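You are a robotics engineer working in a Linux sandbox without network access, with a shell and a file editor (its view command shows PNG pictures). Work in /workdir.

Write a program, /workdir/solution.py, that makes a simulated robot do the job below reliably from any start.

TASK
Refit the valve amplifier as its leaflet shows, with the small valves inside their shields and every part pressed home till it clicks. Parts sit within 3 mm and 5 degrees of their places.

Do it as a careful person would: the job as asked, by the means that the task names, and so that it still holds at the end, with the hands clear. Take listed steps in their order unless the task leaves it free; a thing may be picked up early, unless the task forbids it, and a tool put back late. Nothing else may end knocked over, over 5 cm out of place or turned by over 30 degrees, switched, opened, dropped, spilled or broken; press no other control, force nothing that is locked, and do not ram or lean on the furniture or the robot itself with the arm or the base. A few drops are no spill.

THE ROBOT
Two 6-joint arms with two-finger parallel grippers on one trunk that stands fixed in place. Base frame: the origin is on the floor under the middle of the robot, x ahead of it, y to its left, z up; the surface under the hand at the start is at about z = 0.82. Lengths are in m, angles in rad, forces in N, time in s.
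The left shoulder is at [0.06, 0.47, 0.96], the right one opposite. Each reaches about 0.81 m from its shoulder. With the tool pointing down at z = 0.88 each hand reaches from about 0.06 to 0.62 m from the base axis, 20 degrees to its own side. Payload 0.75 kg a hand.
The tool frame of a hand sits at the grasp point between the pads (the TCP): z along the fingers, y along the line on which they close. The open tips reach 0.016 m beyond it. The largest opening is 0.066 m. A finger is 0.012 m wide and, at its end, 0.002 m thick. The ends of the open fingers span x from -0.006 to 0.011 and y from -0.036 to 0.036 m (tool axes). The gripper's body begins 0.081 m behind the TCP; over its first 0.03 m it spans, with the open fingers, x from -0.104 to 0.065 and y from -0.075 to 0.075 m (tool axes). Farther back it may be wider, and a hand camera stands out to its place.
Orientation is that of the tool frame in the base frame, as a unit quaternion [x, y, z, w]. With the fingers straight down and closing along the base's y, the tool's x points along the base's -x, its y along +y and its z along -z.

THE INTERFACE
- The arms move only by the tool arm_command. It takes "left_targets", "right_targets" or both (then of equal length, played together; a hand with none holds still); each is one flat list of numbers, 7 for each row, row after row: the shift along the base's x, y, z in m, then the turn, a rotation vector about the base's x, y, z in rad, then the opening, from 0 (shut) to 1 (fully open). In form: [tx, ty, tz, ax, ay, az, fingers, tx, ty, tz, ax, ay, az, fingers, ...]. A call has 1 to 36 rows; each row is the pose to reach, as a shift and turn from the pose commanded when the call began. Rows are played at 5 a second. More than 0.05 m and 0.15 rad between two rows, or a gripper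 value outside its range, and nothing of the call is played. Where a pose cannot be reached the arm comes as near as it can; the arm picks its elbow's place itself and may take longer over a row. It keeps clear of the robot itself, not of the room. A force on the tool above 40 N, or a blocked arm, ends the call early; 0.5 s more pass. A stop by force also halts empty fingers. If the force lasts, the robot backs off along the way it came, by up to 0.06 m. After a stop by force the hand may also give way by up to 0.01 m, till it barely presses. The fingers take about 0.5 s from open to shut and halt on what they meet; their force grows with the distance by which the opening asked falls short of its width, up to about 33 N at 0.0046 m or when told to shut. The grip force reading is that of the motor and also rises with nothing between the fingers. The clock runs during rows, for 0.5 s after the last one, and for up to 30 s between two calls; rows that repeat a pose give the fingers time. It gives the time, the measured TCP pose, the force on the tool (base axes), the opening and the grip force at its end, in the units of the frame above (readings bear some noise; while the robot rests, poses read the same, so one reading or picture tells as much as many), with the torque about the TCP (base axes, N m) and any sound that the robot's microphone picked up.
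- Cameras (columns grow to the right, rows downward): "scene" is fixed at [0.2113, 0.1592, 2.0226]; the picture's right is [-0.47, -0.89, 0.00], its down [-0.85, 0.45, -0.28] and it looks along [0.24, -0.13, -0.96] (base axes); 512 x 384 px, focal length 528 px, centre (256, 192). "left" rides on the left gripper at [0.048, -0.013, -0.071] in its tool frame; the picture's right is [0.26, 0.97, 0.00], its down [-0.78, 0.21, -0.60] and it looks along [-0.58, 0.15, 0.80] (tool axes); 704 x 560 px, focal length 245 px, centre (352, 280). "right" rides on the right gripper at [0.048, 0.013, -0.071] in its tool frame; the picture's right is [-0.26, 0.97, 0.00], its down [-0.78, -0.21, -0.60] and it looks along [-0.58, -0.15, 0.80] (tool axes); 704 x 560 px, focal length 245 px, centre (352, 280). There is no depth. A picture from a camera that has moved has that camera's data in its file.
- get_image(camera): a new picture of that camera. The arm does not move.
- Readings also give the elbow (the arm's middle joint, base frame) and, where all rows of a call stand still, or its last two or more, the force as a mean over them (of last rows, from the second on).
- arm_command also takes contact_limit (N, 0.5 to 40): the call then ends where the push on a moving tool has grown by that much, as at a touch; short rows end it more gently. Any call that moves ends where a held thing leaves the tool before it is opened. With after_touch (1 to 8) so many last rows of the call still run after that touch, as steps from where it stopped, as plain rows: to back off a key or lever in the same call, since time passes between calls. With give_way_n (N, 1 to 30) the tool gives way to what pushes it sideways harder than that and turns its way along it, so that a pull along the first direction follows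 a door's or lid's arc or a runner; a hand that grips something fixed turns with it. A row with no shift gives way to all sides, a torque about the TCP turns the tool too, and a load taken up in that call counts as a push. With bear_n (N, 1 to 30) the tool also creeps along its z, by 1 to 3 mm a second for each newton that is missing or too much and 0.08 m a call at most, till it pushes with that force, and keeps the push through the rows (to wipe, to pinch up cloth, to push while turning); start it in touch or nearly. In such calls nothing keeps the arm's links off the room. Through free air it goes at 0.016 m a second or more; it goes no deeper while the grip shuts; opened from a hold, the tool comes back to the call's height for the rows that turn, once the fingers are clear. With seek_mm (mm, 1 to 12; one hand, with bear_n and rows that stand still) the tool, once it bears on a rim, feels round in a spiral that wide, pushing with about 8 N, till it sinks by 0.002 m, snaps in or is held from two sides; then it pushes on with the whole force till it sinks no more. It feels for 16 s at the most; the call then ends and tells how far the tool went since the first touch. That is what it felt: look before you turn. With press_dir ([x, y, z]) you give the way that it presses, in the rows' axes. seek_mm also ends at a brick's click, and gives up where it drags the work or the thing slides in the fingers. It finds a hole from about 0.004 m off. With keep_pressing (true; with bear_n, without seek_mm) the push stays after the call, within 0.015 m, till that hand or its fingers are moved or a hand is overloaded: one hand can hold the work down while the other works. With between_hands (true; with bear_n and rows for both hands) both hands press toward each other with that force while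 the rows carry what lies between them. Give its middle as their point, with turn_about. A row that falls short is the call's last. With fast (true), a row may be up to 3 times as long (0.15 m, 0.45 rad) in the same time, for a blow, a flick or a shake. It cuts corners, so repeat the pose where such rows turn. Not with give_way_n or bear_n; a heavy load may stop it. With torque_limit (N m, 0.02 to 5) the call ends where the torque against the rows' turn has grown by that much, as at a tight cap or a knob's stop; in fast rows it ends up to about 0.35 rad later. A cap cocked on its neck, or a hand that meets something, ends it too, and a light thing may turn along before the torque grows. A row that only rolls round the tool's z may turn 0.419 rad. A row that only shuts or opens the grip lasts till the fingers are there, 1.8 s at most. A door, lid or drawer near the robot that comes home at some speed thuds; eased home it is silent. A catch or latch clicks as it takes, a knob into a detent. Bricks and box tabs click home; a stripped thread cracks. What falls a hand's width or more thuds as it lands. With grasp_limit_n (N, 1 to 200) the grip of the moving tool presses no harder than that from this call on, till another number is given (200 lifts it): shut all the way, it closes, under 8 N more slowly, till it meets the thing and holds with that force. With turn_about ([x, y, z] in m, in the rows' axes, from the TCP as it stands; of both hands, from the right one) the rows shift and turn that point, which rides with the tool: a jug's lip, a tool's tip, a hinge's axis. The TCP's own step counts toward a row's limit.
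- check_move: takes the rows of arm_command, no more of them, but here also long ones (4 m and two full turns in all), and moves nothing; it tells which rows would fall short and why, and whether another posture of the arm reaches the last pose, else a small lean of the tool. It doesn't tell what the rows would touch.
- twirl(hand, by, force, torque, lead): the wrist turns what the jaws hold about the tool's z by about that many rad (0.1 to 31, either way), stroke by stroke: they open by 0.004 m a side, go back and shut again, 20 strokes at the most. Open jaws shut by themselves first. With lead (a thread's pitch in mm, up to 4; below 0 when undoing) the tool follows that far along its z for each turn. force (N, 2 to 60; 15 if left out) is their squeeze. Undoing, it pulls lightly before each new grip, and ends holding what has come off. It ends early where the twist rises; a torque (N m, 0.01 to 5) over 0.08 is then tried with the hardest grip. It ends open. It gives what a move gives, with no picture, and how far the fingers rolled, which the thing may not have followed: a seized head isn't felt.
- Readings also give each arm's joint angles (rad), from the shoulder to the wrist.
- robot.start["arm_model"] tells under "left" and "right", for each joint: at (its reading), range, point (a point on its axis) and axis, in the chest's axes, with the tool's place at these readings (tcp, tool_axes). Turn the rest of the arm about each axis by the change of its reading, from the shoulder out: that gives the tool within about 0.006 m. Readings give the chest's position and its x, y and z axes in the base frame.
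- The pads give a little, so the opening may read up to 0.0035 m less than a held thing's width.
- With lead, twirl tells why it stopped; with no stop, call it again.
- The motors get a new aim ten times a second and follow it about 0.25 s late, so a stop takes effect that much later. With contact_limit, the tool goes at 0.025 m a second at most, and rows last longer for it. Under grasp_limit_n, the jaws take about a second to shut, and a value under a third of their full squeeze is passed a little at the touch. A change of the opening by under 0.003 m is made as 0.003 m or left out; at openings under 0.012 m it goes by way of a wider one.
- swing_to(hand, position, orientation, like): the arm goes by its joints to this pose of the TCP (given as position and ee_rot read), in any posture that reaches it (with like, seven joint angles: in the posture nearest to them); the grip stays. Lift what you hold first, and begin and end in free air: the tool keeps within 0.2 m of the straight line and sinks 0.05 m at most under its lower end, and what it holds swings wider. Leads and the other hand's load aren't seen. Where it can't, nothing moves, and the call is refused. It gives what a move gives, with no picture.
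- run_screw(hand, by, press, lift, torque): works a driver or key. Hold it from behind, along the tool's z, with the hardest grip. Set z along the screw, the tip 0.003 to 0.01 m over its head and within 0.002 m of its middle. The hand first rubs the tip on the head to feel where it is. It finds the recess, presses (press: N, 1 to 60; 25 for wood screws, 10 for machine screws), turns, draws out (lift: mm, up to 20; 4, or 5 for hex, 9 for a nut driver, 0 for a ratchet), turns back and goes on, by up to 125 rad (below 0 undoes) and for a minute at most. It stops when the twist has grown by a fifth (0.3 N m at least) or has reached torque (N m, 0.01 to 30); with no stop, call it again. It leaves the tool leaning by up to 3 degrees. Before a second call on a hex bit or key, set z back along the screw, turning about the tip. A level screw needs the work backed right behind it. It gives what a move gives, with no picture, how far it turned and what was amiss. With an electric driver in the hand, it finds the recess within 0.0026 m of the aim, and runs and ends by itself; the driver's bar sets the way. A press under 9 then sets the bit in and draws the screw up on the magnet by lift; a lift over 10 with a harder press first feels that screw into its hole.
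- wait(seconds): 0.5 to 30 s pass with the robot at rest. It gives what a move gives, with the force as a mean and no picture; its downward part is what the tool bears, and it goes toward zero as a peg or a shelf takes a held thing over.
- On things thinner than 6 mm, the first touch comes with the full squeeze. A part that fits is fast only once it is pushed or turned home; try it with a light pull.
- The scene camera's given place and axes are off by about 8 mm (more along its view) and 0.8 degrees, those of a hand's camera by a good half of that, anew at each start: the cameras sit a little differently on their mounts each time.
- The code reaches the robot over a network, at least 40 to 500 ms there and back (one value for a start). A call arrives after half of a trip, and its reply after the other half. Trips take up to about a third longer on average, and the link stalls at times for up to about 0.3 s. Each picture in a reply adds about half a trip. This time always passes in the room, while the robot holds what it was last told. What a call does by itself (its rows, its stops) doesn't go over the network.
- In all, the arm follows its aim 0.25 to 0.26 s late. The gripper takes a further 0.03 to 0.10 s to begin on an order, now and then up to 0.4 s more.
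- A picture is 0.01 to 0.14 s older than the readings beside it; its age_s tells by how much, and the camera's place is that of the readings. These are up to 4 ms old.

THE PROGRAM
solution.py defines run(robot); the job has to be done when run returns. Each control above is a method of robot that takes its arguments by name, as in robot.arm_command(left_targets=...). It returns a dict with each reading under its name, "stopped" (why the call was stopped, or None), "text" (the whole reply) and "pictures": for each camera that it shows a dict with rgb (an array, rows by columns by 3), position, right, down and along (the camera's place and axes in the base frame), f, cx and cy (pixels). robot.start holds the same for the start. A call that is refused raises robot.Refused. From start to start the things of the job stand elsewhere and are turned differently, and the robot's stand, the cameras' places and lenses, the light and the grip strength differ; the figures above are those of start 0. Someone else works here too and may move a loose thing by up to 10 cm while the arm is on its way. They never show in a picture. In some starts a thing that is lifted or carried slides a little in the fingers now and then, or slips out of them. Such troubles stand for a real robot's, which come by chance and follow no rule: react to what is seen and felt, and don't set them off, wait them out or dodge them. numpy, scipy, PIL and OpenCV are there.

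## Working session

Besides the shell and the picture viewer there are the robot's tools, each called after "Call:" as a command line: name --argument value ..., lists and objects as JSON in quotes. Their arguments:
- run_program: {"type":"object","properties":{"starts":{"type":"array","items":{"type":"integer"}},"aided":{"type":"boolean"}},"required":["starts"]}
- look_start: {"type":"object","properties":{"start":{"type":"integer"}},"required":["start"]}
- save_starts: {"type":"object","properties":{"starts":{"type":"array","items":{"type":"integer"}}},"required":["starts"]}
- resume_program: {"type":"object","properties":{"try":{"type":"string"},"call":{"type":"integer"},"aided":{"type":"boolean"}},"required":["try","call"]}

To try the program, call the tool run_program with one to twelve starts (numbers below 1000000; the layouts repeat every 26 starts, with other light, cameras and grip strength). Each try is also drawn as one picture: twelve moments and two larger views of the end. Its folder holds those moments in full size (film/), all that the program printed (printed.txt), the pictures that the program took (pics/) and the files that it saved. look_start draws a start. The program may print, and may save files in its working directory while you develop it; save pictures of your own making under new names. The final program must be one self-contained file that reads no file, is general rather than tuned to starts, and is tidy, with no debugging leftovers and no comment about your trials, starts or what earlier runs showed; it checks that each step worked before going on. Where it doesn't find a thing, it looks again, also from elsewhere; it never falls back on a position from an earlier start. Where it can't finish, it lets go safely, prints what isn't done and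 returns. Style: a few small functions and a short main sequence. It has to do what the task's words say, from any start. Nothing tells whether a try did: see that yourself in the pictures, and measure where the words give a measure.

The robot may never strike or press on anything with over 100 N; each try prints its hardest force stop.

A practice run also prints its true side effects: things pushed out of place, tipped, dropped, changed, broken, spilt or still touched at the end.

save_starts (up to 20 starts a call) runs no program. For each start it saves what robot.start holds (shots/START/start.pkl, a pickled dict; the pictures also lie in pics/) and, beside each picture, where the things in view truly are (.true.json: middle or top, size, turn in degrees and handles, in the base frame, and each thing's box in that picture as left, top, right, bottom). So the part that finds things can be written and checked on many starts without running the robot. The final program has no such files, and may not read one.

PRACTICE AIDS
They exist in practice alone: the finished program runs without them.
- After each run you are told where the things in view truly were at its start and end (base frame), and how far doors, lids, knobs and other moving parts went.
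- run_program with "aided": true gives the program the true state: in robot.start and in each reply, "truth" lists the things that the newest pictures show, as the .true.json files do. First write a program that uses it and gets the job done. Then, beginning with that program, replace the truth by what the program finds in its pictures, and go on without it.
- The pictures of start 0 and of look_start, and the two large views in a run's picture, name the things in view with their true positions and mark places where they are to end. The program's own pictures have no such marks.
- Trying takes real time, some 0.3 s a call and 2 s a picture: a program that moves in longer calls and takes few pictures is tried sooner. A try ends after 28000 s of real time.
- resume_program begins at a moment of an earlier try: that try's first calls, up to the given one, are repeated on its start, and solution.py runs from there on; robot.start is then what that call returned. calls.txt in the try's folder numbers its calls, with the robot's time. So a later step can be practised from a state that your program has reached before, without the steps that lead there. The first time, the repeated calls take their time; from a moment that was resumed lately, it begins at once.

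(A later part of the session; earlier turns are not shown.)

View /workdir/v/m.jpg

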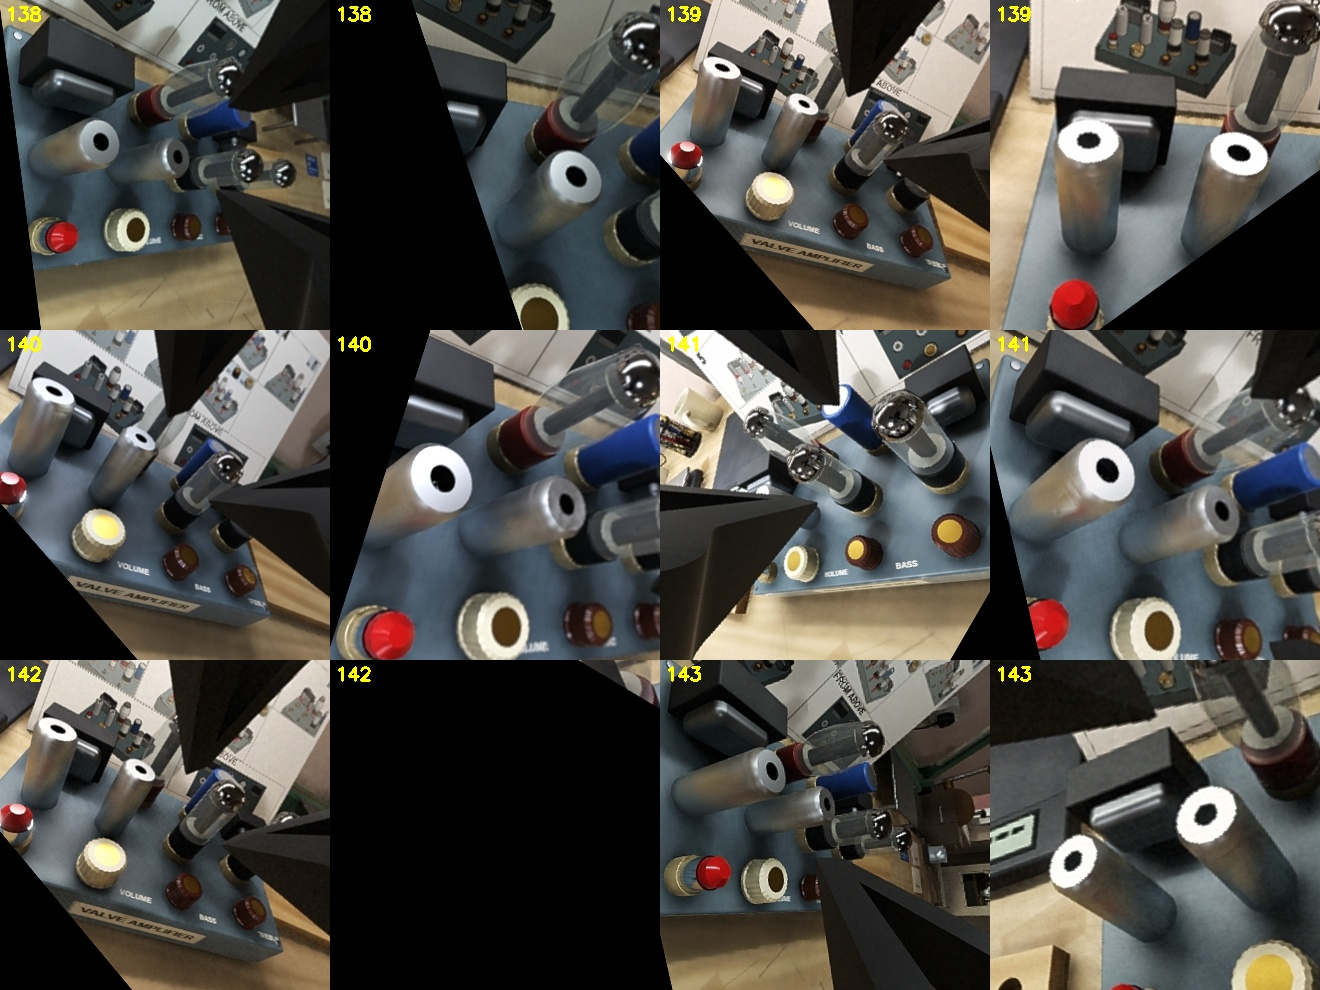

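```bash
cd /workdir && sed -n 1050,1500p solution.py
```

```text
    around = np.linspace(0, 2 * np.pi, 48, endpoint=False)
    faces, rims, sides = [], [], []
    for (a, b, material), (a_before, b_before, material_before) in zip(kind.pieces, kind.pieces[-1:] + kind.pieces):
        count_along, (dh, dr) = int(norm(b - a) / (1.5 * MM)) + 1, unit(b - a)
        piece = norm(b - a) / count_along
        for h, r in a + (b - a) * (np.arange(count_along)[:, None] + 0.5) / count_along:
            faces += [(*(r * out + h * UP), *(dh * out - dr * UP), piece * r * around[1], CODES[material])
                      for out in level(around)]
            sides += [(h, r, dh, dr, piece)] * int(dh > 0.05)
        if material != material_before or unit(b - a) @ unit(b_before - a_before) < 0.92:
            rims += [(*(a[1] * out + a[0] * UP), *np.cross(UP, out), a[1] * around[1]) for out in level(around)]
    faces, rims, (h, r, dh, dr, piece) = np.array(faces), np.array(rims), np.tile(np.array(sides).T, 2)

    def sampled(rows, weights, eye):
        reaches = MM * np.array([1.5, 3, 5, 8, 12, 17, 24, 33, 45, 60])[:, None]
        ray = rows[:, None, :3] + reaches * unit(eye - rows[:, None, :3])
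        hidden = np.any(norm(ray[..., :2]) < np.interp(ray[..., 2], heights, opaque, 0, 0) - 0.3 * MM, 1)
        total = np.cumsum(weights * ~hidden)
        return rows[np.searchsorted(total, (np.arange(count) + 0.5) / count * total[-1])], total[-1]

    table = []
    for angle in SIGHT_ANGLES:
        eye = 0.16 * np.array([np.sin(angle), 0, np.cos(angle)]) + kind.length / 2 * UP
        cosine = (r + dr * (eye[2] - h) / dh) / eye[0]
        out = level(np.arccos(np.clip(cosine, -1, 1)) * np.repeat([1, -1], len(h) // 2))
        lines = np.vstack([rims, np.c_[r[:, None] * out + h[:, None] * UP, dr[:, None] * out + dh[:, None] * UP,
                                       piece * (abs(cosine) < 1)]])
        face, area = sampled(faces, faces[:, 6] * dot(faces[:, 3:6], unit(eye - faces[:, :3])).clip(0), eye)
        line, length = sampled(lines, lines[:, 6] * norm(np.cross(lines[:, 3:6], unit(eye - lines[:, :3]))), eye)
        ray, shiny = unit(face[:, :3] - eye), np.isin(face[:, 7], [CODES["steel"], CODES["chrome"]])
        reflected = (ray - 2 * dot(ray, face[:, 3:6])[:, None] * face[:, 3:6]) * shiny[:, None]
        points = np.vstack([face[:, :3], line[:, :3], line[:, :3] + MM * line[:, 3:6]])
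        table.append((points, reflected, face[:, 7], area, length))
    points, reflected, materials, area, length = map(np.array, zip(*table))
    return points.astype(np.float32), reflected.astype(np.float32), materials.astype(int), area / MM ** 2, length / MM


def evidence(view, kind, middles, axes, coarse=False):
    """For poses of a part: the support from colours and from edges in one view, and the most that each could be."""
    points, reflected, materials, area, length = appearance(kind)
    sight = view.place - middles
    which = np.rint(np.arccos(dot(unit(sight), axes).clip(-1, 1)) / np.pi * (len(SIGHT_ANGLES) - 1)).astype(int)
    across = unit(np.cross(axes, sight))
    frames = np.stack([np.cross(across, axes), across, axes], 1).astype(np.float32)
    feet = (middles - axes * kind.length / 2).astype(np.float32)
    pixels, rows, columns, seen = view.locate(feet[:, None] + points[which] @ frames)
    face, line, ahead = (slice(k * materials.shape[1], (k + 1) * materials.shape[1]) for k in range(3))
    materials = np.where((reflected[which] @ frames[..., 2:])[..., 0] < 0, CODES["mirror"], materials[which])
    colour = view.odds[materials, rows[:, face] >> 1, columns[:, face] >> 1] * seen[:, face]
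    edge = view.edge_along(rows[:, line], columns[:, line], pixels[:, ahead] - pixels[:, line], coarse) * seen[:, line]
    weight = np.minimum(0.18 / norm(sight), 1.2) ** 2
    return weight * np.array([area[which] * colour.mean(1) / 127, length[which] * edge.mean(1),
                              area[which] * seen[:, face].mean(1), length[which] * seen[:, line].mean(1)])


# ---------------------------------------------------------------- finding the boards and the parts

def in_batches(score, poses):
    return np.concatenate([score(batch) for batch in np.array_split(poses, len(poses) // 1500 + 1)])


def climb(score, starts, spread, rounds, tries=48):
    """Improves each of several starts by trying ever closer round the best of the last tries."""
    rng, middles = np.random.default_rng(0), np.array(starts, float)
    spreads = np.broadcast_to(spread, middles.shape)
    for _ in range(rounds):
        trials = middles[:, None] + spreads[:, None] * rng.normal(size=(len(middles), tries, middles.shape[1]))
        scores = in_batches(score, trials.reshape(-1, middles.shape[1])).reshape(-1, tries)
        best = np.take_along_axis(trials, np.argsort(-scores)[:, :tries // 6, None], 1)
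        spreads = 0.35 * spreads + 0.65 * np.sqrt(np.mean((best - middles[:, None]) ** 2, 1))
        middles = best.mean(1)
    return middles


def best_apart(poses, scores, count, scale):
    """The best poses, leaving out those near a better one."""
    chosen, scores = [], scores.copy()
    while len(chosen) < count and np.isfinite(scores.max()):
        chosen.append(poses[np.argmax(scores)])
        scores[norm((poses - chosen[-1]) / scale) < 1] = -np.inf
    return np.array(chosen)


def top_view(views, bench, corner, size):
    """Brightness and yellowness at the boards' height, as the median of the views."""
    grid, layers = level_grid(corner, (size, size), BOARD), []
    for view in views:
        colours = view.sample(view.colours(bench)[0].astype(np.float32), grid)
        layers.append(np.ma.masked_array(colours, np.dstack([~view.locate(grid)[3]] * 3)))
    brightness, warmth, redness = np.moveaxis(np.ma.median(np.ma.stack(layers), 0).filled(np.nan), -1, 0)
    yellowness = warmth - 0.22 * brightness - 2 * redness
    return cv2.GaussianBlur(brightness, (0, 0), 0.8), cv2.GaussianBlur(yellowness, (0, 0), 1.5)


def find_board(views, bench, holes, middle):
    """The pose of a board near this place: its top is brighter and yellower than its surroundings and its holes."""
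    corner = middle - 0.2
    brightness, yellowness = top_view(views, bench, corner, 400)
    normals = np.repeat(level(np.arange(4) * np.pi / 2), [14, 10, 14, 10], 0)
    shares = np.concatenate([np.linspace(-0.94, 0.94, n) for n in (14, 10, 14, 10)])
    rim = (normals + shares[:, None] * np.cross(UP, normals)) * MM * (BOARD_BLOCK[1], BOARD_BLOCK[3], 0)
    beside = (holes[:, None] + 0.02 * level(np.arange(0.8, 6, 1.57))).reshape(-1, 3)

    def step(image, high, low, poses, scale):
        cells = (placed(np.vstack([high, low]), poses * [1, 1, 0], rot_z(poses[:, 2]))[..., :2] - corner) / MM
        values = cv2.remap(image, *cells.T[::-1].astype(np.float32), cv2.INTER_LINEAR, borderValue=np.nan)
        return np.nansum(np.tanh((values[:len(high)] - values[len(high):]) / scale), 0)

    def score(gap, tint):
        return lambda poses: (step(brightness, rim - gap * normals, rim + gap * normals, poses, 0.15)
                              + step(brightness, beside, np.repeat(holes, 4, 0), poses, 0.5)
                              + tint * step(yellowness, rim - 2 * gap * normals, rim + 2 * gap * normals, poses, 0.1))

    shifts = np.arange(-0.125, 0.126, 0.005)
    poses = np.r_[middle, 0] + np.array(combinations(shifts, shifts, np.arange(-0.8, 0.8, 0.05))).T
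    poses = best_apart(poses, in_batches(score(4 * MM, 0.5), poses), 12, [0.012, 0.012, 0.12])
    poses = climb(score(2 * MM, 0.5), poses, [0.003, 0.003, 0.03], 6)
    return climb(score(MM, 0), poses[[np.argmax(score(2 * MM, 0.5)(poses))]], [0.002, 0.002, 0.01], 6, 120)[0]


def support(views, kind, poses, coarse):
    """The evidence for poses (middle and axis) of a part, summed over the views."""
    sums = np.zeros((4, len(poses)))
    for view in views:
        inside = np.all(abs(view.pixel(poses[:, :3]) - view.middle) < view.middle + 30, 1)
        inside &= norm(poses[:, :3] - view.place) < 0.5
        if inside.any():
            sums[:, inside] += evidence(view, kind, poses[inside, :3], unit(poses[inside, 3:]), coarse)
    return sums


def rating(sums, kind, coarse):
    """Evidence as a share of the most that it could be, with a view's worth of doubt."""
    colour, edge, area, length = sums
    area_once, length_once = (np.mean(values) for values in appearance(kind)[3:])
    share = 0.6 if coarse else 0.35
    return share * colour / (area + area_once) + (1 - share) * 1.8 * edge / (length + length_once)


def likeness(views, kind, poses, coarse=False):
    """How well the views bear out poses of a part: from 0.2 on it is plainly there."""
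    return rating(support(views, kind, poses, coarse), kind, coarse)


def fit(views, kind, poses, spreads):
    """The best of these poses after improving each, and its likeness; colours count only along with edges."""
    rough, fine = (functools.partial(likeness, views, kind, coarse=coarse) for coarse in (True, False))
    poses = climb(fine, climb(rough, poses, spreads, 3), 0.5 * np.asarray(spreads), 5)
    sums = support(views, kind, poses, False)
    scores = np.minimum(rating(sums, kind, False), 2.2 * rating(sums * [[0], [1], [1], [1]], kind, False))
    return poses[np.argmax(scores)], scores.max()


def part_at(kind, pose):
    return Part(kind, pose[:3] - unit(pose[3:]) * kind.length / 2, unit(pose[3:]))


def leeway(kind, poses, shift, turn):
    """How far to vary poses of a part at rest: a standing one only slides, a lying one also turns."""
    lying = [0, 0, 0.015 * kind.rocks, turn, turn, min(turn, kind.rocks)]
    return [shift, shift, 0, 0, 0, 0] + (abs(poses[:, 5:]) < 0.5) * lying


def refit(views, part, turn):
    """A part at rest, moved a little to suit the views."""
    poses = part.pose[None]
    return part_at(part.kind, fit(views, part.kind, poses, leeway(part.kind, poses, 0.002, turn))[0])


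def fits_in(kind, ground, poses):
    """Whether the part's core is clear of other things at these poses."""
    core = (kind.skin(12 * MM) - kind.length / 2 * UP) * 0.65
    points = placed(core, poses[:, :3], frame_along(unit(poses[:, 3:])))
    return np.all(points[..., 2] > ground.height(points) - 3 * MM, 1)


def striking(spots, odds):
    """The spots, first those whose odds stand out most from their neighbourhood, as a patch of glare does not."""
    cells = np.unique(spots[:, :2] // 0.06 @ [100, 1], return_inverse=True)[1]
    around = np.bincount(cells, odds) / np.bincount(cells)
    return spots[np.argsort(0.7 * around[cells] - odds)]


def resting_poses(views, kind, ground, places, breadth):
    """The ways in which a part could lie at so many of these places, or stand at five times as many."""
    marks = [(CODES[material], (a[0] + b[0]) / 2, norm(b - a)) for a, b, material in kind.pieces
             if max(a[1], b[1]) > 0.004 and material not in ("chrome", "glass")]
    codes, heights, sizes = map(np.array, zip(*marks))
    overhanging = places[ground.height(places, -2) > ground.height(places) + 0.01]
    surface = np.r_[ground.height(places), ground.height(overhanging, -2)]
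    places, half, poses = np.vstack([places, overhanging]), kind.length / 2, []
    lying, in_board = level(np.arange(16) * np.pi / 8), (abs(surface - BOARD) < MM) & (kind.rack > 0)
    # The middle's height, the height and the place along the axis of a telling spot, the axes, and where.
    ways = [(half, 2 * half - 0.004, 0, [UP, -UP][:1 + kind.flat_top], surface < DECK + MM),
            (kind.radius, kind.radius, np.average(heights, weights=sizes) - half, lying, surface < DECK + MM),
            (half - kind.rack, 2 * half - kind.rack - 0.004, 0, [UP], in_board)]
    for height, spot_height, along, axes, free in ways:
        spots, odds, count = np.c_[places, surface + spot_height][free], 0, 0.5
        for view in views:
            _, rows, columns, seen = view.locate(spots)
            seen = seen * np.minimum(0.18 / norm(spots - view.place), 1) ** 2
            odds, count = odds + seen * view.odds[codes[:, None], rows >> 1, columns >> 1].max(0), count + seen
        best = striking(spots, odds / count)[:breadth * (1 if len(axes) > 2 else 5)] + (height - spot_height) * UP
        poses += [np.c_[best - along * axis, np.tile(axis, (len(best), 1))] for axis in axes]
    return np.vstack(poses)


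def settle_pose(views, kind, ground, poses, hints):
    """The best fit near these poses and its likeness; standing or lying unless it plainly leans."""
    poses = np.vstack([poses, *[part_at(kind, pose).turned_over().pose for pose in poses if abs(pose[5]) < 0.5]])
    pose, score = fit(views, kind, poses, leeway(kind, poses, 0.003, 0.15))
    tipped = [np.r_[pose[:3] + 0.003 * UP, rot(0.6 * level(head)) @ unit(pose[3:])] for head in np.arange(0, 6, 1.05)]
    leaning, leaning_score = fit(views, kind, np.vstack([pose, *tipped, *hints]), [0.004] * 3 + [0.2] * 3)
    sunken = part_at(kind, leaning).skin(4 * MM)[:, 2].min() < TABLE - 0.004
    if leaning_score > score + 0.07 and fits_in(kind, ground, leaning[None])[0] and not sunken:
        at_rest = np.r_[leaning[:2], pose[2], unit(leaning[3:]) * ([1, 1, 0] if abs(pose[5]) < 0.5 else UP)]
        hardly = abs(leaning[2] - pose[2]) < 0.004 and norm(at_rest[3:]) > 0.995
        pose, score = at_rest if hardly else leaning, leaning_score
    return part_at(kind, pose), score


def search(views, kind, ground, places, hints=()):
    """The likeliest part of a kind at any of these places, and its likeness; sought more widely if that is poor."""
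    guesses = [(Part(kind, [*places[0], TABLE], UP), 0)]
    for breadth in (400, 4000):
        poses = resting_poses(views, kind, ground, places, breadth)
        poses = poses[in_batches(functools.partial(fits_in, kind, ground), poses)]
        if len(poses):
            scores = in_batches(lambda batch: rating(support(views, kind, batch, True), kind, False), poses)
            starts = [best_apart(poses[group], scores[group], 8, [0.016, 0.016, 0.005, 3, 3, 1])
                      for group in (poses[:, 5] == 0, poses[:, 5] != 0) if group.any()]
            guesses.append(settle_pose(views, kind, ground, np.vstack(starts), hints))
        if guesses[-1][1] > 0.23 or breadth > len(places):
            break
    return max(guesses, key=lambda guess: guess[1])


def find_parts(views, bench, kinds, places, least):
    """Adds a part to the bench for each of these kinds that the views show, the plainest first."""
    def plainness(part, score):
        return (score > least) + score * (part.kind.length * part.kind.radius) ** 0.3

    kinds, guesses = list(kinds), {}
    views = [view.without(bench.parts) for view in views]
    while kinds:
        ground = bench.ground()
        guesses = {kind: guesses.get(kind) or search(views, kind, ground, places) for kind in dict.fromkeys(kinds)}
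        part, score = max(guesses.values(), key=lambda guess: plainness(*guess))
        if score < least:
            break
        bench.parts.append(part)
        kinds.remove(part.kind)
        views = [view.without([part]) for view in views]
        guesses = {kind: guess for kind, guess in guesses.items() if norm(guess[0].middle - part.middle) > 0.06}
    return guesses


def weight_of_evidence(views, part):
    """All that speaks for a part, with each view free to be a little off."""
    steps = MM * np.arange(-2, 2.1, 0.5)
    shifts, total = np.array(combinations(steps, steps, [0])).T, 0
    area_once, length_once = (np.mean(values) for values in appearance(part.kind)[3:])
    for view in views:
        middles = part.middle + shifts @ frame_along(unit(view.place - part.middle)).T
        colour, edge, _, length = evidence(view, part.kind, middles, np.tile(part.axis, (len(middles), 1)))
        total += np.max(0.35 * colour / area_once + 1.17 * (edge - 0.1 * length) / length_once)
    return total


def right_way_round(views, part):
    """The part or the same end for end, whichever the views bear out, and by what margin."""
    standing = abs(part.axis[2]) > 0.999
    if standing and not part.kind.flat_top:
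        return part, np.inf
    other = part_at(part.kind, part.pose * [1, 1, 1, -1, -1, -1]) if standing else part.turned_over()
    ways = [refit(views, way, 0.03) for way in (part, other)]
    margin = weight_of_evidence(views, ways[0]) - weight_of_evidence(views, ways[1])
    return ways[int(margin < 0)], abs(margin)


def places_round(middle, radius):
    steps = np.arange(-radius, radius + MM, 0.003 if radius < 0.04 else 0.005)
    return middle[:2] + np.array(combinations(steps, steps)).T


def track_chassis(views, bench, spread):
    """The chassis's pose near where it was, by its sockets, spindles and seated parts, and their likeness."""
    marks = bench.landmarks()

    def sums(poses, coarse):
        middles = placed(np.array([middle for _, middle in marks]), poses * [1, 1, 0], rot_z(poses[:, 2]))
        return sum(support(views, kind, np.c_[middles[:, k], np.tile(UP, (len(poses), 1))], coarse)
                   for k, (kind, _) in enumerate(marks))

    def score(poses, coarse=False):
        return rating(np.maximum(sums(poses, coarse), in_sight), SOCKET, coarse)

    rough, poses = functools.partial(score, coarse=True), bench.chassis[None]
    in_sight = sums(poses, False) * [[0], [0], [0.8], [0.8]] - [[np.inf], [np.inf], [0], [0]]
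    if spread:
        shifts = np.arange(-spread, spread, 0.007)
        around = poses + np.array(combinations(shifts, shifts, np.arange(-0.3, 0.31, 0.075))).T
        poses = np.vstack([poses, best_apart(around, in_batches(rough, around), 10, [0.01, 0.01, 0.1])])
    poses = climb(score, climb(rough, poses, [0.003, 0.003, 0.02], 4), [0.001, 0.001, 0.008], 5)
    return poses[np.argmax(score(poses))], score(poses).max()


def is_seated(views, bench, step):
    """Whether the views show the part of a step at its place rather than what would be there without it."""
    seat, bare = bench.seat(step), copy.copy(bench)
    bare.done = [other for other in bench.done if other != step]
    kind, middle = min(bare.landmarks(), key=lambda mark: norm(mark[1][:2] - LEAFLET[step][1]))
    others = [part for part in bare.all_parts() if norm((part.foot - seat.foot)[:2]) > 0.01]
    views = [view.without(others) for view in views]
    there, gone = (fit(views, part.kind, part.pose[None], [0.001, 0.001, 0, 0, 0, 0])[1]
                   for part in (seat, part_at(kind, np.r_[on_chassis(bench.chassis, middle), UP])))
    return there > min(gone, 0.15) - 0.03


def aligned(view, bench, spot):
    """The view shifted so that it shows the chassis where it is known to be, above all near a spot."""
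    across = frame_along(unit(view.place - spot))[:, :2].T
    marks = [(kind, on_chassis(bench.chassis, middle)) for kind, middle in bench.landmarks()]

    def score(shifts):
        sums = sum(support([view], kind, np.c_[middle + shifts @ across, np.tile(UP, (len(shifts), 1))], False)
                   / (1 + (norm((middle - spot)[:2]) / 0.07) ** 2) for kind, middle in marks)
        return rating(sums, SOCKET, False) - 0.01 * norm(shifts / 0.002) ** 2

    shifted = copy.copy(view)
    shifted.place = view.place - climb(score, np.zeros((1, 2)), 0.0015, 5, 96)[0] @ across
    return shifted


def fit_held(views, held, place, axes, jostled):
    """How a part truly sits in a hand, and its likeness. It slides between the pads, hardly across them,
    and it turns between them only when jostled or held by a belly."""
    pads, firmness = PAD_MIDDLE + held.kind.depth * UP, 0.008 if jostled or held.kind.rocks else 0.025

    def slipped(slips):
        turns, tipped = rot_y(slips[:, 3]), held.axis + slips[:, 4:] * [0, 1, 0]
        return pads + turns @ (held.middle - pads) + slips[:, :3], dot(turns, tipped[:, None])

    def score(slips, coarse=False):
        middles, turned = slipped(slips)
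        unlikely = 0.012 * np.log1p(norm(slips[:, [0, 2]] / 0.002) ** 2)
        unlikely += 0.01 * norm(slips[:, [1, 4]] / [0.0015, 0.02]) ** 2
        unlikely += np.minimum(firmness * np.log1p((slips[:, 3] / 0.025) ** 2), 0.12)
        return likeness(views, held.kind, np.c_[place + middles @ axes.T, turned @ axes.T], coarse) - unlikely

    along, turn = combinations([-0.008, 0, 0.008], np.arange(-3, 3.1, 0.3) if jostled else [-0.25, 0, 0.25])
    slips, spreads = np.c_[along[:, None] * held.axis, turn, 0 * turn], np.array([0.003, 0.0007, 0.003, 0.08, 0.01])
    slips = np.vstack([0 * spreads, climb(functools.partial(score, coarse=True), slips, spreads, 4)])
    slips = climb(score, slips[np.argsort(-score(slips))[:10]], 0.45 * spreads, 6)
    best = slips[[np.argmax(score(slips))]]
    return part_at(held.kind, np.hstack(slipped(best * [1, 1, 1, 1, 0]))[0]), score(best)[0]


# ---------------------------------------------------------------- planning how to hold a part

GAPS = ((4.5 * MM, 0), (2.5 * MM, 1.5))  # between an open finger and the part, each with its cost
SPINS = np.radians(np.arange(0, 360, 10))
BY_THE_TIPS = 14.5 * MM  # the depth of a grip for tight places
MOVE_COST = 3


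def width_across(held):
    """How wide a part is between the jaws."""
    return held.kind.length if abs(held.axis[1]) > 0.7 else 2 * held.kind.radius


@functools.cache
def grips(kind):
    """The ways to hold a kind of part, each as its pose in the tool's frame."""
    ways = [(rot_y(angle) @ UP, height) for angle in SPINS for height in kind.holds]
    ways += [(np.array([0.0, side, 0]), kind.length / 2) for side in (1, -1) if kind.length < 2 * kind.radius]
    return [Part(kind, PAD_MIDDLE + depth * UP - height * axis, axis) for depth in (kind.depth, BY_THE_TIPS)
            for axis, height in ways]


def tool_poses(helds, target, spins):
    """The tool's places and axes that bring each held part to the target, for each spin about its axis."""
    frames = frame_along(np.array([held.axis for held in helds]))
    axes = (frame_along(target.axis) @ rot_z(spins)) @ np.swapaxes(frames, 1, 2)[:, None]
    return target.foot - dot(axes, np.array([held.foot for held in helds])[:, None, None]), axes


def pose_near(arm, held, target, q):
    """The joint angles that bring a held part to the target, turning the tool least from where it is at q."""
    axes = arm.forward(q)[1]
    axes = rot(np.cross(axes @ held.axis, target.axis)) @ axes
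    return arm.inverse(target.foot - axes @ held.foot, axes, reserve=True)


def crowding(room):
    return np.interp(room / MM, [0, 1, 2, 4, 7, 12], [9, 6, 3.5, 1.4, 0.4, 0], np.inf)


def finger_cost(relief, places, axes, openings):
    """Fingertips may come close to what is under them, but want room to their sides."""
    points = np.concatenate([placed(FINGER * [1, side, 1], places + side * openings[:, None] / 2 * axes[..., 1], axes)
                             for side in (1, -1)], 1)
    over = (points[..., 2] - relief.height(points)).min(1)
    return crowding(relief.clearance(points + 5 * MM * UP).min(1)) + np.interp(over / MM, [0.5, 3], [1, 0], np.inf)


def hand_cost(arm, relief, places, axes, openings, lift):
    """For tool poses: the joint angles, the best of the openings, and how awkward each is."""
    q, lifted = arm.inverse(places, axes), arm.inverse(places + lift, axes)
    ok = abs(lifted - q).max(1) < 0.7
    cost, opening, (_, shoulder, elbow, twist, wrist, roll) = np.full(len(q), np.inf), np.zeros(len(q)), q[ok].T
    places, axes = places[ok], axes[ok]
    finger = np.array([finger_cost(relief, places, axes, width[ok]) + extra for width, extra in openings])
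    opening[ok] = np.choose(finger.argmin(0), [width[ok] for width, _ in openings])
    cost[ok] = (finger.min(0) + np.interp(shoulder, [1, 1.2], [0, 2]) + np.interp(elbow, [0.45, 0.9], [1.5, 0])
                + np.interp(lifted[ok, 2], [0.45, 0.55], [1, 0])
                + np.interp(wrist, [0.2, 0.55, 1.7, 2.1], [1.2, 0, 0, 1])
                + 0.15 * (abs(twist) + abs(roll)) + 1 + axes[:, 2, 2])
    free = np.isfinite(cost)
    cost[free] += crowding(room_along(arm, relief, BODY * [1, arm.side, 1], q[free]).min(1) - 5 * MM)
    return q, opening, cost + CHANCE.uniform(0, 0.2, len(q))


class Holds:
    """For each way to hold a part at a pose: the arm's best joint angles, the opening, and the cost."""

    def __init__(self, arm, relief, helds, target, lift):
        places, axes = tool_poses(helds, target, SPINS)
        widths = np.repeat([width_across(held) for held in helds], len(SPINS))
        rated = hand_cost(arm, relief, places.reshape(-1, 3), axes.reshape(-1, 3, 3),
                          [(widths + 2 * gap, extra) for gap, extra in GAPS], lift * UP)
        best = rated[2].reshape(len(helds), -1).argmin(1) + len(SPINS) * np.arange(len(helds))
        self.q, self.opening, self.cost = (values[best] for values in rated)


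def lift_from(part):
    """How far a part has to go straight up to be free."""
    if part.axis[2] > 0.9 and part.foot[2] > DECK:
        return part.kind.travel + 0.012
    return part.kind.rack * (part.axis[2] > 0.9) + 0.012


def stopovers(bench, relief, kind):
    """Poses on the free table in front, where a part can be set down to be taken anew."""
    poses, xs = [], bench.room[0] - np.array([0.19, 0.22, 0.26])
    for y in (0, 0.17, -0.17):
        spots = np.array(combinations(xs, y + np.array([0, 0.04, -0.04]), [0])).T
        around = spots[:, None] + np.vstack([radius * level(SPINS) for radius in (0, 0.025, 0.05)])
        for spot in spots[relief.height(around, -1).max(1) < TABLE + MM][:1]:
            poses += [Part(kind, spot + TABLE * UP, UP)] * kind.stands
            poses += [Part(kind, spot + (TABLE + kind.radius) * UP - kind.length / 2 * axis, axis)
```

```bash
cd /workdir && sed -n 1500,1800p solution.py
```

```text
            poses += [Part(kind, spot + (TABLE + kind.radius) * UP - kind.length / 2 * axis, axis)
                      for axis in level(np.arange(8) * np.pi / 4)]
    return poses


def plan_move(arms, bench, part, goal):
    """The cheapest way to bring a part to its goal: the cost, and the arm, grip and pose of its first leg."""
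    relief, helds = bench.relief(without=[part]), grips(part.kind)

    def costs(pose):
        weak = np.repeat([0, np.inf if pose is goal else 1.5], len(helds) // 2)
        return np.concatenate([Holds(arm, relief, helds, pose, lift_from(pose)).cost + weak for arm in arms])

    poses, table = [goal], [costs(goal)]
    start = costs(part)
    if np.isfinite(start.min()) and (start + table[0]).min() > start.min() + table[0].min() + MOVE_COST:
        poses += stopovers(bench, relief, part.kind)
        table += [costs(pose) for pose in poses[1:]]
    table = np.array(table)
    legs = (table[:, None] + table).min(2) + MOVE_COST
    to_go = np.r_[0, legs[1:, 0]]
    for _ in range(2):
        to_go = np.minimum(to_go, (legs + to_go).min(1))
    total = start + table + to_go[:, None] + MOVE_COST
    pose, choice = np.unravel_index(np.argmin(total), total.shape)
    return total.min(), arms[choice // len(helds)], helds[choice % len(helds)], poses[pose]


def grip_cost(arms, relief, part):
    helds = grips(part.kind)
    weak = np.repeat([0, 3], len(helds) // 2)
    return min(np.min(Holds(arm, relief, helds, part, lift_from(part)).cost + weak) for arm in arms)


def pushing_poses(arm, part, way):
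    """Poses of the shut hand just behind a part, for pushing it this way."""
    head, lean, roll, rise = combinations(np.arange(-1.2, 1.3, 0.4), np.arange(0, 1.1, 0.15), SPINS[::3],
                                          [-0.4, 0.1, 0.5])
    axes = tool_axes(heading(part.middle - arm.shoulder) + head, lean) @ rot_z(roll)
    near = np.isfinite(arm.inverse(part.middle - 0.02 * (way + axes[..., 2]), axes)[:, 0])
    axes, rise, frame = axes[near], rise[near], np.array([way, np.cross(UP, way), UP])
    skin, tips = (part.skin(MM) - part.middle) @ frame.T, np.vstack(fingers(0)) @ np.swapaxes(axes, 1, 2)
    half_height = np.ptp(skin[:, 2]) / 2
    places = (np.minimum(rise * half_height, 0.008) - tips[..., 2].min(1))[:, None] * UP
    places -= (axes[..., 2] * 0.012 + axes @ PAD_MIDDLE) * [1, 1, 0]
    tips = (tips + places[:, None]) @ frame.T

    def cells(points):
        return tuple(np.rint(points[..., k] / MM + 100).astype(int).clip(0, 200) for k in (1, 2))

    back = np.ones((201, 201))
    np.minimum.at(back, cells(skin), skin[:, 0])
    gaps = minimum_filter(back, 3)[cells(tips)] - tips[..., 0]
    _, aside, above = tips[np.arange(len(tips)), gaps.argmin(1)].T
    cost = np.where((abs(aside) < 0.009) & (gaps.min(1) < 0.1), 3 * np.maximum(above / half_height, 0), np.inf)
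    return part.middle + places + (gaps.min(1) - 3 * MM)[:, None] * way, axes, cost


def plan_push(arms, bench, part):
    """The cheapest push that brings a part to where it can be gripped: cost, arm, first pose and shift."""
    relief, best = bench.relief(without=[part]), (np.inf, None, None, None)
    core = part.middle + (part.skin(3 * MM) - part.middle) * 0.85
    for way in level(heading(part.axis) + np.arange(12) * np.pi / 6):
        swept = core + np.arange(0.005, 0.126, 0.005)[:, None, None] * way
        free = 0.005 * np.sum(np.cumprod(np.all(swept[..., 2] > relief.height(swept), 1)))
        lengths = [length for length in (0.025, 0.045, 0.07, 0.095, 0.12) if length <= free]
        for arm in arms if lengths else ():
            places, axes, cost = pushing_poses(arm, part, way)
            shut, gone = [(np.zeros(len(places)), 0)], 0
            q, _, worst = hand_cost(arm, relief, places, axes, shut, 0.02 * UP)
            for length in lengths:
                for gone in np.arange(gone + 0.012, length + 0.004, 0.012):
                    alive = worst + cost < best[0]
                    worst[alive] = np.maximum(worst[alive], hand_cost(
                        arm, relief, places[alive] + gone * way, axes[alive], [(shut[0][0][alive], 0)], -gone * way)[2])
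                total = np.min(worst + cost, initial=np.inf) + 15 * length
                if total < best[0]:
                    total += grip_cost(arms, relief, Part(part.kind, part.foot + length * way, part.axis))
                if total < best[0]:
                    best = (total, arm, q[np.argmin(worst + cost)], (length + 3 * MM) * way)
    return best


# ---------------------------------------------------------------- looking over the bench

# Blocks that cover anything that may stand beside the chassis, for when the parts' places are not known.
UNKNOWN = [(-330, 140, 140, 480, 112), (-330, 140, -480, -140, 85), (-330, -80, -140, 140, 85)]
PLAIN, FAINT = 0.19, 0.11  # likeness of a part that is plainly there, and of one that may be


class Crew:
    """The two arms and what they know of the bench."""

    def __init__(self, robot):
        self.arms = [Arm(robot, "left"), Arm(robot, "right")]
        self.arms[0].partner, self.arms[1].partner = self.arms[::-1]
        self.bench = Bench(find_chassis(robot, self.arms))

    def relief(self, arm, **options):
        """What this arm has to keep clear of, the other arm included."""
        return self.bench.relief(skins=[arm_skin(arm.partner)], **options)

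    def park(self, arm, **options):
        if abs(arm.joints - arm.rest).max() > 0.1:
            travel(arm, self.relief(arm, **options), arm.rest)

    def views_of(self, arm, points, count, distances, taken=(), unseen=(), extra=(), **options):
        """Pictures of some points from an arm; unseen parts do not count as hiding them."""
        relief, sight = self.relief(arm, extra=extra), self.bench.relief(without=unseen)
        views = tour(arm, relief, choose_views(arm, relief, sight, points, count, distances, taken, **options))
        for view in views:
            view.study(self.bench)
        return views


def survey(crew, points, count, taken=()):
    """Pictures of these points, each arm taking those on its side."""
    views = []
    for arm in crew.arms:
        own = points[(points[:, 1] - crew.bench.room[1] / 2) * arm.side < 0.03]
        if len(own):
            crew.park(arm.partner, extra=UNKNOWN)
            views += crew.views_of(arm, own, count, (0.16, 0.28), taken, crew.bench.parts, UNKNOWN)
    return views


def bench_points(bench, xs, ys):
    """Points just over the table, the boards and the deck, from a grid in mm round the chassis."""
    points = on_chassis(bench.room, MM * np.array(combinations(xs, ys, [0])).T)
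    points[:, 2] = np.maximum(bench.relief(without=bench.parts).height(points) + 0.005, BOARD)
    return points[points[:, 2] < DECK + 0.01]


def take_stock(crew):
    """Finds the boards and all loose parts anew; looks wider and closer while any is missing."""
    bench = crew.bench
    beside = np.r_[np.arange(-455, -150, 50), np.arange(155, 460, 50)]
    views = survey(crew, bench_points(bench, np.arange(-170, 131, 50), beside), 8)
    bench.parts, bench.boards = [], {}
    for arm in crew.arms:
        own_side = bench.room[:2] + [-0.03, -0.3 * arm.side]
        bench.boards[arm.name] = find_board(views, bench, BOARD_HOLES[arm.name], own_side)
    for view in views:
        view.study(bench)
    places = bench.room[:2] + np.array(combinations(np.arange(-0.31, 0.14, 0.005), np.arange(-0.6, 0.6, 0.005))).T
    for least, highest in ((PLAIN, BOARD), (0.17, DECK), (0.14, DECK), (FAINT, DECK)):
        missing = [kind for step, (kind, _) in enumerate(LEAFLET) if step not in bench.done]
        for part in bench.parts:
            missing.remove(part.kind)
        guesses = find_parts(views, bench, missing, places[bench.ground().height(places) < highest + MM], least)
        if not guesses or least == FAINT:
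            return
        views += survey(crew, np.array([guess.middle for guess, _ in guesses.values()]), 3, views)
        views += survey(crew, bench_points(bench, np.arange(-280, 131, 40), np.arange(-560, 561, 40)), 4, views)
        for miss in bench.misses[-3:] * (least < 0.17):
            places = places[norm(places - miss[:2]) > 0.04]


def look_again(crew, arm, part, radius):
    """Sights a part from close by, within a radius of where it should be. Gives it and the views."""
    bench, views = crew.bench, []
    others = [other for other in bench.all_parts() if other is not part]
    ring = part.middle + max(radius - 0.01, part.kind.radius) * level(np.arange(6)) + 0.005 * UP
    points = np.vstack([part.foot, part.top, ring])
    ground, places = bench.ground([part]), places_round(part.middle, radius)
    crew.park(arm.partner)
    for least in (0.16, 0.13):
        views += [view.without(others) for view in
                  crew.views_of(arm, points, 3, (0.11 + radius / 2, 0.21 + radius / 2), views, [part])]
        found, score = search(views, part.kind, ground, places, [part.pose])
        if score > least:
            break
    else:
        bench.misses.append(part.middle)
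        raise Trouble("the " + part.kind.name + " is not where it was")
    for extra_looks in range(3):
        found, margin = right_way_round(views, found)
        bench.parts[bench.parts.index(part)] = part = found
        ends_seen = extra_looks > 0 or abs(part.axis[2]) > 0.5
        if ends_seen and margin > 0.3 or extra_looks == 2:
            return part, views
        outward = np.array([-part.axis, part.axis])
        ends = part.middle + outward * (part.kind.length / 2 + 0.002)
        views += [view.without(others) for view in
                  crew.views_of(arm, ends, 2, (0.11, 0.2), views, [part], facing=unit(outward + 0.2 * UP))]


# ---------------------------------------------------------------- picking up and pushing

def holds_it(arm):
    return -6 * MM < arm.width - width_across(arm.held) < 2.5 * MM


def check_hold(arm):
    if not holds_it(arm):
        name, arm.held = arm.held.kind.name, None
        raise Trouble("the " + name + " is not in the " + arm.name + " hand")


def last_look(crew, arm, part, views):
    """The part's pose as the hand sees it just before it takes it."""
    view = look(arm)
    view.study(crew.bench)
    view = view.without([other for other in crew.bench.all_parts() if other is not part])
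    seen = refit([view] * 3 + views, part, 0.06)
    colour, edge, _, length = evidence(view, part.kind, seen.middle[None], seen.axis[None])[:, 0]
    if length > 60 and colour < 0 and edge < 0.04 * length:
        raise Trouble("the " + part.kind.name + " has moved")
    return seen


def pick(crew, arm, part, held, views):
    bench = crew.bench
    crew.park(arm.partner)
    holds = Holds(arm, bench.relief(without=[part]), [held], part, lift_from(part))
    arm.grip(holds.opening[0])
    travel(arm, crew.relief(arm), holds.q[0], short=0.03)
    seen = last_look(crew, arm, part, views)
    q = pose_near(arm, held, seen, holds.q[0])
    if not np.isfinite(q[0]) or norm(seen.middle - part.middle) > 0.005:
        raise Trouble("the " + part.kind.name + " is off its place")
    arm.move(arm.between(arm.joints, q), 0.006)
    arm.settle(q, 1.2 * MM)
    arm.grip(0)
    arm.held = seen.within(*arm.pose)
    arm.held = part_at(part.kind, np.r_[arm.held.middle * [1, 0, 1], held.axis])
    if not holds_it(arm):
        arm.held = None
        arm.grip(holds.opening[0])
        bench.misses.append(part.middle)
        raise Trouble("the fingers missed the " + part.kind.name)
    bench.parts.remove(part)
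    arm.move(straight(arm, q, lift_from(part) * UP), 0.008)
    check_hold(arm)


def push(crew, arm, part, q, shift):
    """Shoves a part into the open with the shut fingers. Gives it where it should now be."""
    crew.park(arm.partner)
    arm.grip(0)
    travel(arm, crew.relief(arm), q)
    arm.settle(q, 1.5 * MM)
    moved = Part(part.kind, part.foot + shift - 3 * MM * unit(shift), part.axis)
    crew.bench.parts[crew.bench.parts.index(part)] = moved
    way = straight(arm, q, shift)
    arm.move(way[np.isfinite(way[:, 0])], 0.004)
    crew.park(arm)
    arm.grip(MAX_OPENING)
    return moved


# ---------------------------------------------------------------- setting down and pressing home

# Where to try a part beside its seat: along the fingers' heading, and across it.
OFFSETS = 2.2 * MM * np.array([(0, 0, 0), (0, 0, 0), (-1, 0, 0), (1, 0, 0), (0, 1, 0), (0, -1, 0),
                               (-2, 0, 0), (2, 0, 0)])
ROCKING = [(0, 0.13, 0), (0, -0.13, 0), (0.08, 0, 0), (-0.08, 0, 0), (0, 0, 0)]  # turns about the same axes


def fingers_frame(axes):
    """Level axes with y along the jaws."""
    return rot_z(heading(axes[:, 1]) - np.pi / 2)


def two_views(crew, arm, target):
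    """The hand's own picture of what it holds, and one from the other hand."""
    place, axes = arm.pose
    held, views = arm.held.carried(place, axes), [look(arm)]
    views[0].study(crew.bench)
    rim = held.foot + (held.kind.radius * level(np.arange(4) * np.pi / 2)) @ frame_along(held.axis).T
    points = np.vstack([rim, held.foot, held.middle, held.top,
                        target.foot + min(target.kind.travel + 0.006, 0.02) * UP])
    hand = [placed(points, place, axes) for points in fingers(arm.width + MM)]
    hand += [placed(MM * box_skin(*box) * [1, arm.side, 1], place, axes) for box in HAND_BOXES]
    others = crew.views_of(arm.partner, points, 1, (0.15, 0.3), views, screen=np.vstack(hand))
    crew.park(arm.partner)
    return views + [view.without([], hand) for view in others]


def sight_chassis(bench, views, spread, least):
    """Tells whether the views show the chassis within a spread of where it was, and notes it if it has moved."""
    pose, score = track_chassis(views, bench, spread)
    if score > least and norm(ring_tops(pose) - ring_tops(bench.chassis)).max() > 3 * MM:
        bench.chassis = pose
    return score > least


def sight_held(crew, arm, target, at_chassis, jostled):
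    """Finds how the held part sits in the hand, as seen against the chassis where it is over that.
    Tells whether the pictures were good for it."""
    bench, views = crew.bench, two_views(crew, arm, target)
    if at_chassis:
        behind = [view.without(bench.parts + [arm.held.carried(*arm.pose)]) for view in views]
        if not sight_chassis(bench, behind, 0, 0.07):
            return False
        for view, bare in zip(views, behind):
            view.place = aligned(bare, bench, target.foot).place
    arm.held, _ = fit_held([view.without(bench.all_parts()) for view in views], arm.held, *arm.pose, jostled)
    return True
```

```bash
cd /workdir && sed -n 1800,2070p solution.py
```

```text
def hover(crew, arm, target_of, at_chassis, jostled):
    """Holds the part over its target, and sights both until they agree. Gives the joint angles for the target."""
    for _ in range(4):
        target = target_of()
        holds = Holds(arm, crew.bench.relief(), [arm.held], target, lift_from(target))
        if not np.isfinite(holds.cost[0]):
            raise Trouble("the " + target.kind.name + " cannot be put there as it is held")
        crew.park(arm.partner)
        travel(arm, crew.relief(arm), straight(arm, holds.q[0], lift_from(target) * UP)[-1])
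        arm.grip(0)
        check_hold(arm)
        if not sight_held(crew, arm, target, at_chassis, jostled):
            continue
        q = pose_near(arm, arm.held, target_of(), holds.q[0])
        correction = norm(arm.forward(q)[0] - arm.forward(holds.q[0])[0])
        lined_up = arm.held.carried(*arm.pose).axis @ target.axis > 0.99 and correction < 0.008
        if lined_up and smooth(straight(arm, q, lift_from(target) * UP)):
            return q, holds.opening[0]
    raise Trouble("the " + target.kind.name + " cannot be lined up with its place")


def go_to(arm, q, shift, step=0.006, tolerance=None):
    """Goes straight to the pose of q, shifted."""
    place, axes = arm.forward(q)
    goal = arm.inverse(place + shift, axes, reserve=True)
    if not np.isfinite(goal[0]):
        raise Trouble("the " + arm.name + " hand cannot reach")
    arm.move(arm.between(arm.joints, goal), step)
    if tolerance:
        arm.settle(goal, tolerance, arm.held.foot, np.array([1, 1, 0.4]))
    return goal


def let_go(crew, arm, opening):
    arm.held = None
    arm.grip(opening)
    crew.park(arm)


def set_down(crew, arm, target, jostled=False):
    q, opening = hover(crew, arm, lambda: target, False, jostled)
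    go_to(arm, q, 0.004 * UP, tolerance=1.5 * MM)
    go_to(arm, q, -0.0015 * UP, 0.003)
    crew.bench.parts.append(target)
    let_go(crew, arm, opening)
    return target


def put_away(crew, arm):
    """Lays what is held on the free table; just as it is held, where it cannot be laid flat."""
    relief = crew.bench.relief()
    poses = stopovers(crew.bench, relief, arm.held.kind)
    pose = min(poses, key=lambda pose: Holds(arm, relief, [arm.held], pose, 0.012).cost[0])
    try:
        set_down(crew, arm, pose, True)
    except Trouble:
        if arm.held:
            axes = tool_axes(heading(pose.middle - arm.shoulder), 0.3)
            lowest = np.min(np.vstack([*fingers(arm.width), arm.held.skin(2 * MM)]) @ axes[2])
            travel(arm, crew.relief(arm), arm.inverse(np.r_[pose.middle[:2], TABLE + 0.003 - lowest], axes))
            let_go(crew, arm, arm.width + 0.01)


def bear_down(arm, q, point, forces, deepest):
    """Presses a point of the tool straight down from the pose of q, harder and harder until something clicks.
    Gives how far it had sunk at first and after each force."""
    (place, axes), sunk = arm.forward(q), []
    for force in (*forces, None):
        sunk.append((place + axes @ point - placed(point[None], *arm.pose)[0])[2])
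        q = arm.inverse(place - max(sunk[-1], 0) * UP, axes, reserve=True)
        if force is None or "snap" in arm.heard or sunk[-1] > deepest or not np.isfinite(q[0]):
            break
        aim = q + arm.sag(q) + arm.strain(q, place + axes @ point, -force * UP) + arm.friction(q) * [0, 0.8, 0, 0, 0, 0]
        if not arm.play(arm.paced(np.array([arm.aim, aim]), 0.006)):
            break
    return sunk


def ease_off(arm):
    aim = arm.joints + arm.sag(arm.joints)
    arm.play(arm.paced(np.array([arm.aim, aim]), 0.02) + [aim])


def press_home(arm, relief, q, deepest):
    """Presses the held part in from the pose of q. While it does not click it is rocked, as it may be askew."""
    (place, axes), foot = arm.forward(q), arm.held.foot
    bear_down(arm, q, foot, (15, 19, 23, 27, 31), deepest)
    for turn in ROCKING:
        turned = rot(fingers_frame(axes) @ turn) @ axes
        rocked = arm.inverse(place + (axes - turned) @ foot, turned, reserve=True)
        if np.isfinite(rocked[0]) and room_along(arm, relief, BODY * [1, arm.side, 1], rocked[None]).min() > 0.01:
            bear_down(arm, rocked, foot, (16, 24, 31), deepest)


def try_entry(arm, relief, q, aside):
    """Lowers the held part at an offset from its seat and presses. Tells whether it went in."""
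    kind = arm.held.kind
    rim = min(kind.travel, 0.011)
    deepest = rim + 0.005  # beyond that the part is sliding in the fingers
    for height in np.linspace(kind.travel + 0.003, rim + 0.002, 1 if kind.travel == rim else 4):
        above = go_to(arm, q, aside + height * UP, tolerance=0.8 * MM if height > kind.travel else None)
        if (arm.pose[0] - arm.forward(above)[0])[2] > 0.005:
            return False
    above = go_to(arm, q, aside + rim * UP, 0.004)
    sunk = bear_down(arm, above, arm.held.foot, (3, 6, 10, 14)[:3 if rim > 0.01 else 4], deepest)
    entered = sunk[-1] > 0.6 * rim or sunk[-1] - sunk[:3][-1] > 1.3 * MM
    if entered:
        drift = (arm.held.carried(*arm.pose).foot - arm.held.carried(*arm.forward(above)).foot) * [1, 1, 0]
        press_home(arm, relief, straight(arm, above, drift.clip(-0.003, 0.003))[-1], deepest)
    ease_off(arm)
    return entered or "snap" in arm.heard


def press_on_top(crew, step):
    """Presses a part that stands in its socket home with the fingertips."""
    seat, relief = crew.bench.seat(step), crew.bench.relief()
    tip = Part(seat.kind, seat.foot + (seat.kind.length + 0.014) * UP, UP)
    helds = [Part(seat.kind, PAD_MIDDLE + 0.016 * UP, rot_y(angle) @ -UP) for angle in np.arange(-0.9, 0.91, 0.15)]
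    places, axes = (values.reshape(-1, *values.shape[2:]) for values in tool_poses(helds, tip, SPINS))
    rated = [hand_cost(arm, relief, places, axes, [(np.full(len(places), 0.005), 0)], -0.016 * UP) for arm in crew.arms]
    side, choice = np.unravel_index(np.argmin([cost + 3 * axes[:, 2, 2] for _, _, cost in rated]), (2, len(places)))
    arm, q = crew.arms[side], rated[side][0][choice]
    crew.park(arm.partner)
    arm.grip(0.005)
    travel(arm, crew.relief(arm), q)
    arm.settle(q, 1.2 * MM)
    arm.heard = ""
    bear_down(arm, go_to(arm, q, -0.006 * UP), PAD_MIDDLE + 0.016 * UP, (3, 6, 10, 14, 18, 22, 26, 30, 33), 0.012)
    ease_off(arm)
    go_to(arm, q, 0.005 * UP)
    crew.park(arm)
    return "snap" in arm.heard


def stands_in_seat(crew, arm, step):
    """Whether the held part is seen to be well into its place."""
    seat = crew.bench.seat(step)
    views = [view.without(crew.bench.parts) for view in two_views(crew, arm, seat)]
    poses = seat.pose + np.outer([0, 0.004, 0.008, 0.012], np.r_[UP, 0, 0, 0])
    pose, score = fit(views, seat.kind, poses, [0.0015, 0.0015, 0.003, 0.03, 0.03, 0])
    gap = part_at(seat.kind, pose).foot - seat.foot
    return score > 0.08 and norm(gap[:2]) < 0.004 and gap[2] < min(seat.kind.travel - 0.003, 0.008)


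def seat_part(crew, arm, step):
    """Puts the held part into its place, feeling round for it if need be, and presses it home."""
    bench, kind = crew.bench, arm.held.kind
    for attempt, offset in enumerate(OFFSETS):
        q, opening = hover(crew, arm, lambda: bench.seat(step), True, attempt > 0)
        aside, arm.heard = fingers_frame(arm.forward(q)[1]) @ offset, ""
        if try_entry(arm, bench.relief(), q, aside) and ("snap" in arm.heard or stands_in_seat(crew, arm, step)):
            bench.done.append(step)
            bench.silent.discard(step)
            let_go(crew, arm, opening)
            if not ("snap" in arm.heard or press_on_top(crew, step) or press_on_top(crew, step)):
                bench.silent.add(step)
                raise Trouble("the " + kind.name + " did not click")
            return
        go_to(arm, q, aside + (kind.travel + 0.004) * UP)
    raise Trouble("the " + kind.name + " does not go in")


def inspect(crew):
    """Looks over the chassis, and strikes off the steps whose parts are not in their places."""
    bench = crew.bench
    points = np.array([on_chassis(bench.chassis, middle) + kind.length / 2 * UP for kind, middle in bench.landmarks()])
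    views = survey(crew, points, 3)
    if not (sight_chassis(bench, views, 0, 0.15) or sight_chassis(bench, views, 0.12, 0.09)):
        raise Trouble("the chassis is not to be seen")
    for _ in range(2):
        gone = [step for step in bench.uncovered() if not is_seated(views, bench, step)]
        bench.done = [step for step in bench.done if step not in gone]
        if not gone:
            break
    if any(arm.popped for arm in crew.arms):
        for arm in crew.arms:
            arm.popped = False
        for step in bench.uncovered():
            press_on_top(crew, step)


# ---------------------------------------------------------------- the job

def fit_part(crew, step):
    """Brings a part to the place of this step: pushed free and set down on the way as often as it takes."""
    bench, arms, kind = crew.bench, crew.arms, LEAFLET[step][0]
    parts = [part for part in bench.parts if part.kind is kind]
    if not parts:
        raise Trouble("no " + kind.name + " was found")
    part, radius = min(parts, key=lambda part: grip_cost(arms, bench.relief(without=[part]), part)), 0.02
    for _ in range(8):
        expected = part.middle
        part, views = look_again(crew, arms[int(part.middle[1] < 0)], part, radius)
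        if norm((part.middle - expected)[:2]) > radius + 0.012:
            radius = 0.04
            continue
        awkward = grip_cost(arms, bench.relief(without=[part]), part)
        cost, arm, q, shift = plan_push(arms, bench, part) if awkward > 4 else (np.inf, None, None, None)
        if cost + 1 < awkward:
            part, radius = push(crew, arm, part, q, shift), 0.06
            continue
        goal = bench.seat(step)
        cost, arm, held, target = plan_move(arms, bench, part, goal)
        if not np.isfinite(cost):
            raise Trouble("the " + kind.name + " cannot be gripped where it is")
        pick(crew, arm, part, held, views)
        if target is goal:
            return seat_part(crew, arm, step)
        part, radius = set_down(crew, arm, target), 0.02
    raise Trouble("the " + kind.name + " does not come nearer its place")


def empty_hands(crew):
    """Lays down whatever is held, and parks both arms."""
    for arm in sorted(crew.arms, key=lambda arm: (arm.held is not None, -arm.pose[0][2])):
        if arm.held and holds_it(arm):
            put_away(crew, arm)
        arm.held = None
        crew.park(arm)
        arm.sync()
        arm.grip(MAX_OPENING)


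def steps_left(bench):
    return [step for step in range(len(LEAFLET)) if step not in bench.done]


def work(crew):
    """Does the steps that are left, from a fresh look at everything."""
    empty_hands(crew)
    if crew.bench.boards:
        inspect(crew)
    while steps_left(crew.bench):
        take_stock(crew)
        for step in steps_left(crew.bench):
            fit_part(crew, step)
            if any(arm.popped for arm in crew.arms):
                raise Trouble("a part came off")
        inspect(crew)


def attempt(times, action, *arguments):
    """Tries an action till it goes through, so many times at most. Gives its result, or None."""
    for _ in range(times):
        try:
            return action(*arguments)
        except Exception as trouble:
            print(type(trouble).__name__ + ":", trouble)


def run(robot):
    crew = attempt(2, Crew, robot)
    if crew is None:
        return print("Nothing is done.")
    attempt(12, work, crew)
    attempt(3, empty_hands, crew)
    for step, (kind, _) in enumerate(LEAFLET):
        if step not in crew.bench.done:
            print("Not done: the", kind.name, "is not in its place.")
        elif step in crew.bench.silent:
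            print("Not sure: the", kind.name, "is in its place but gave no click.")
```

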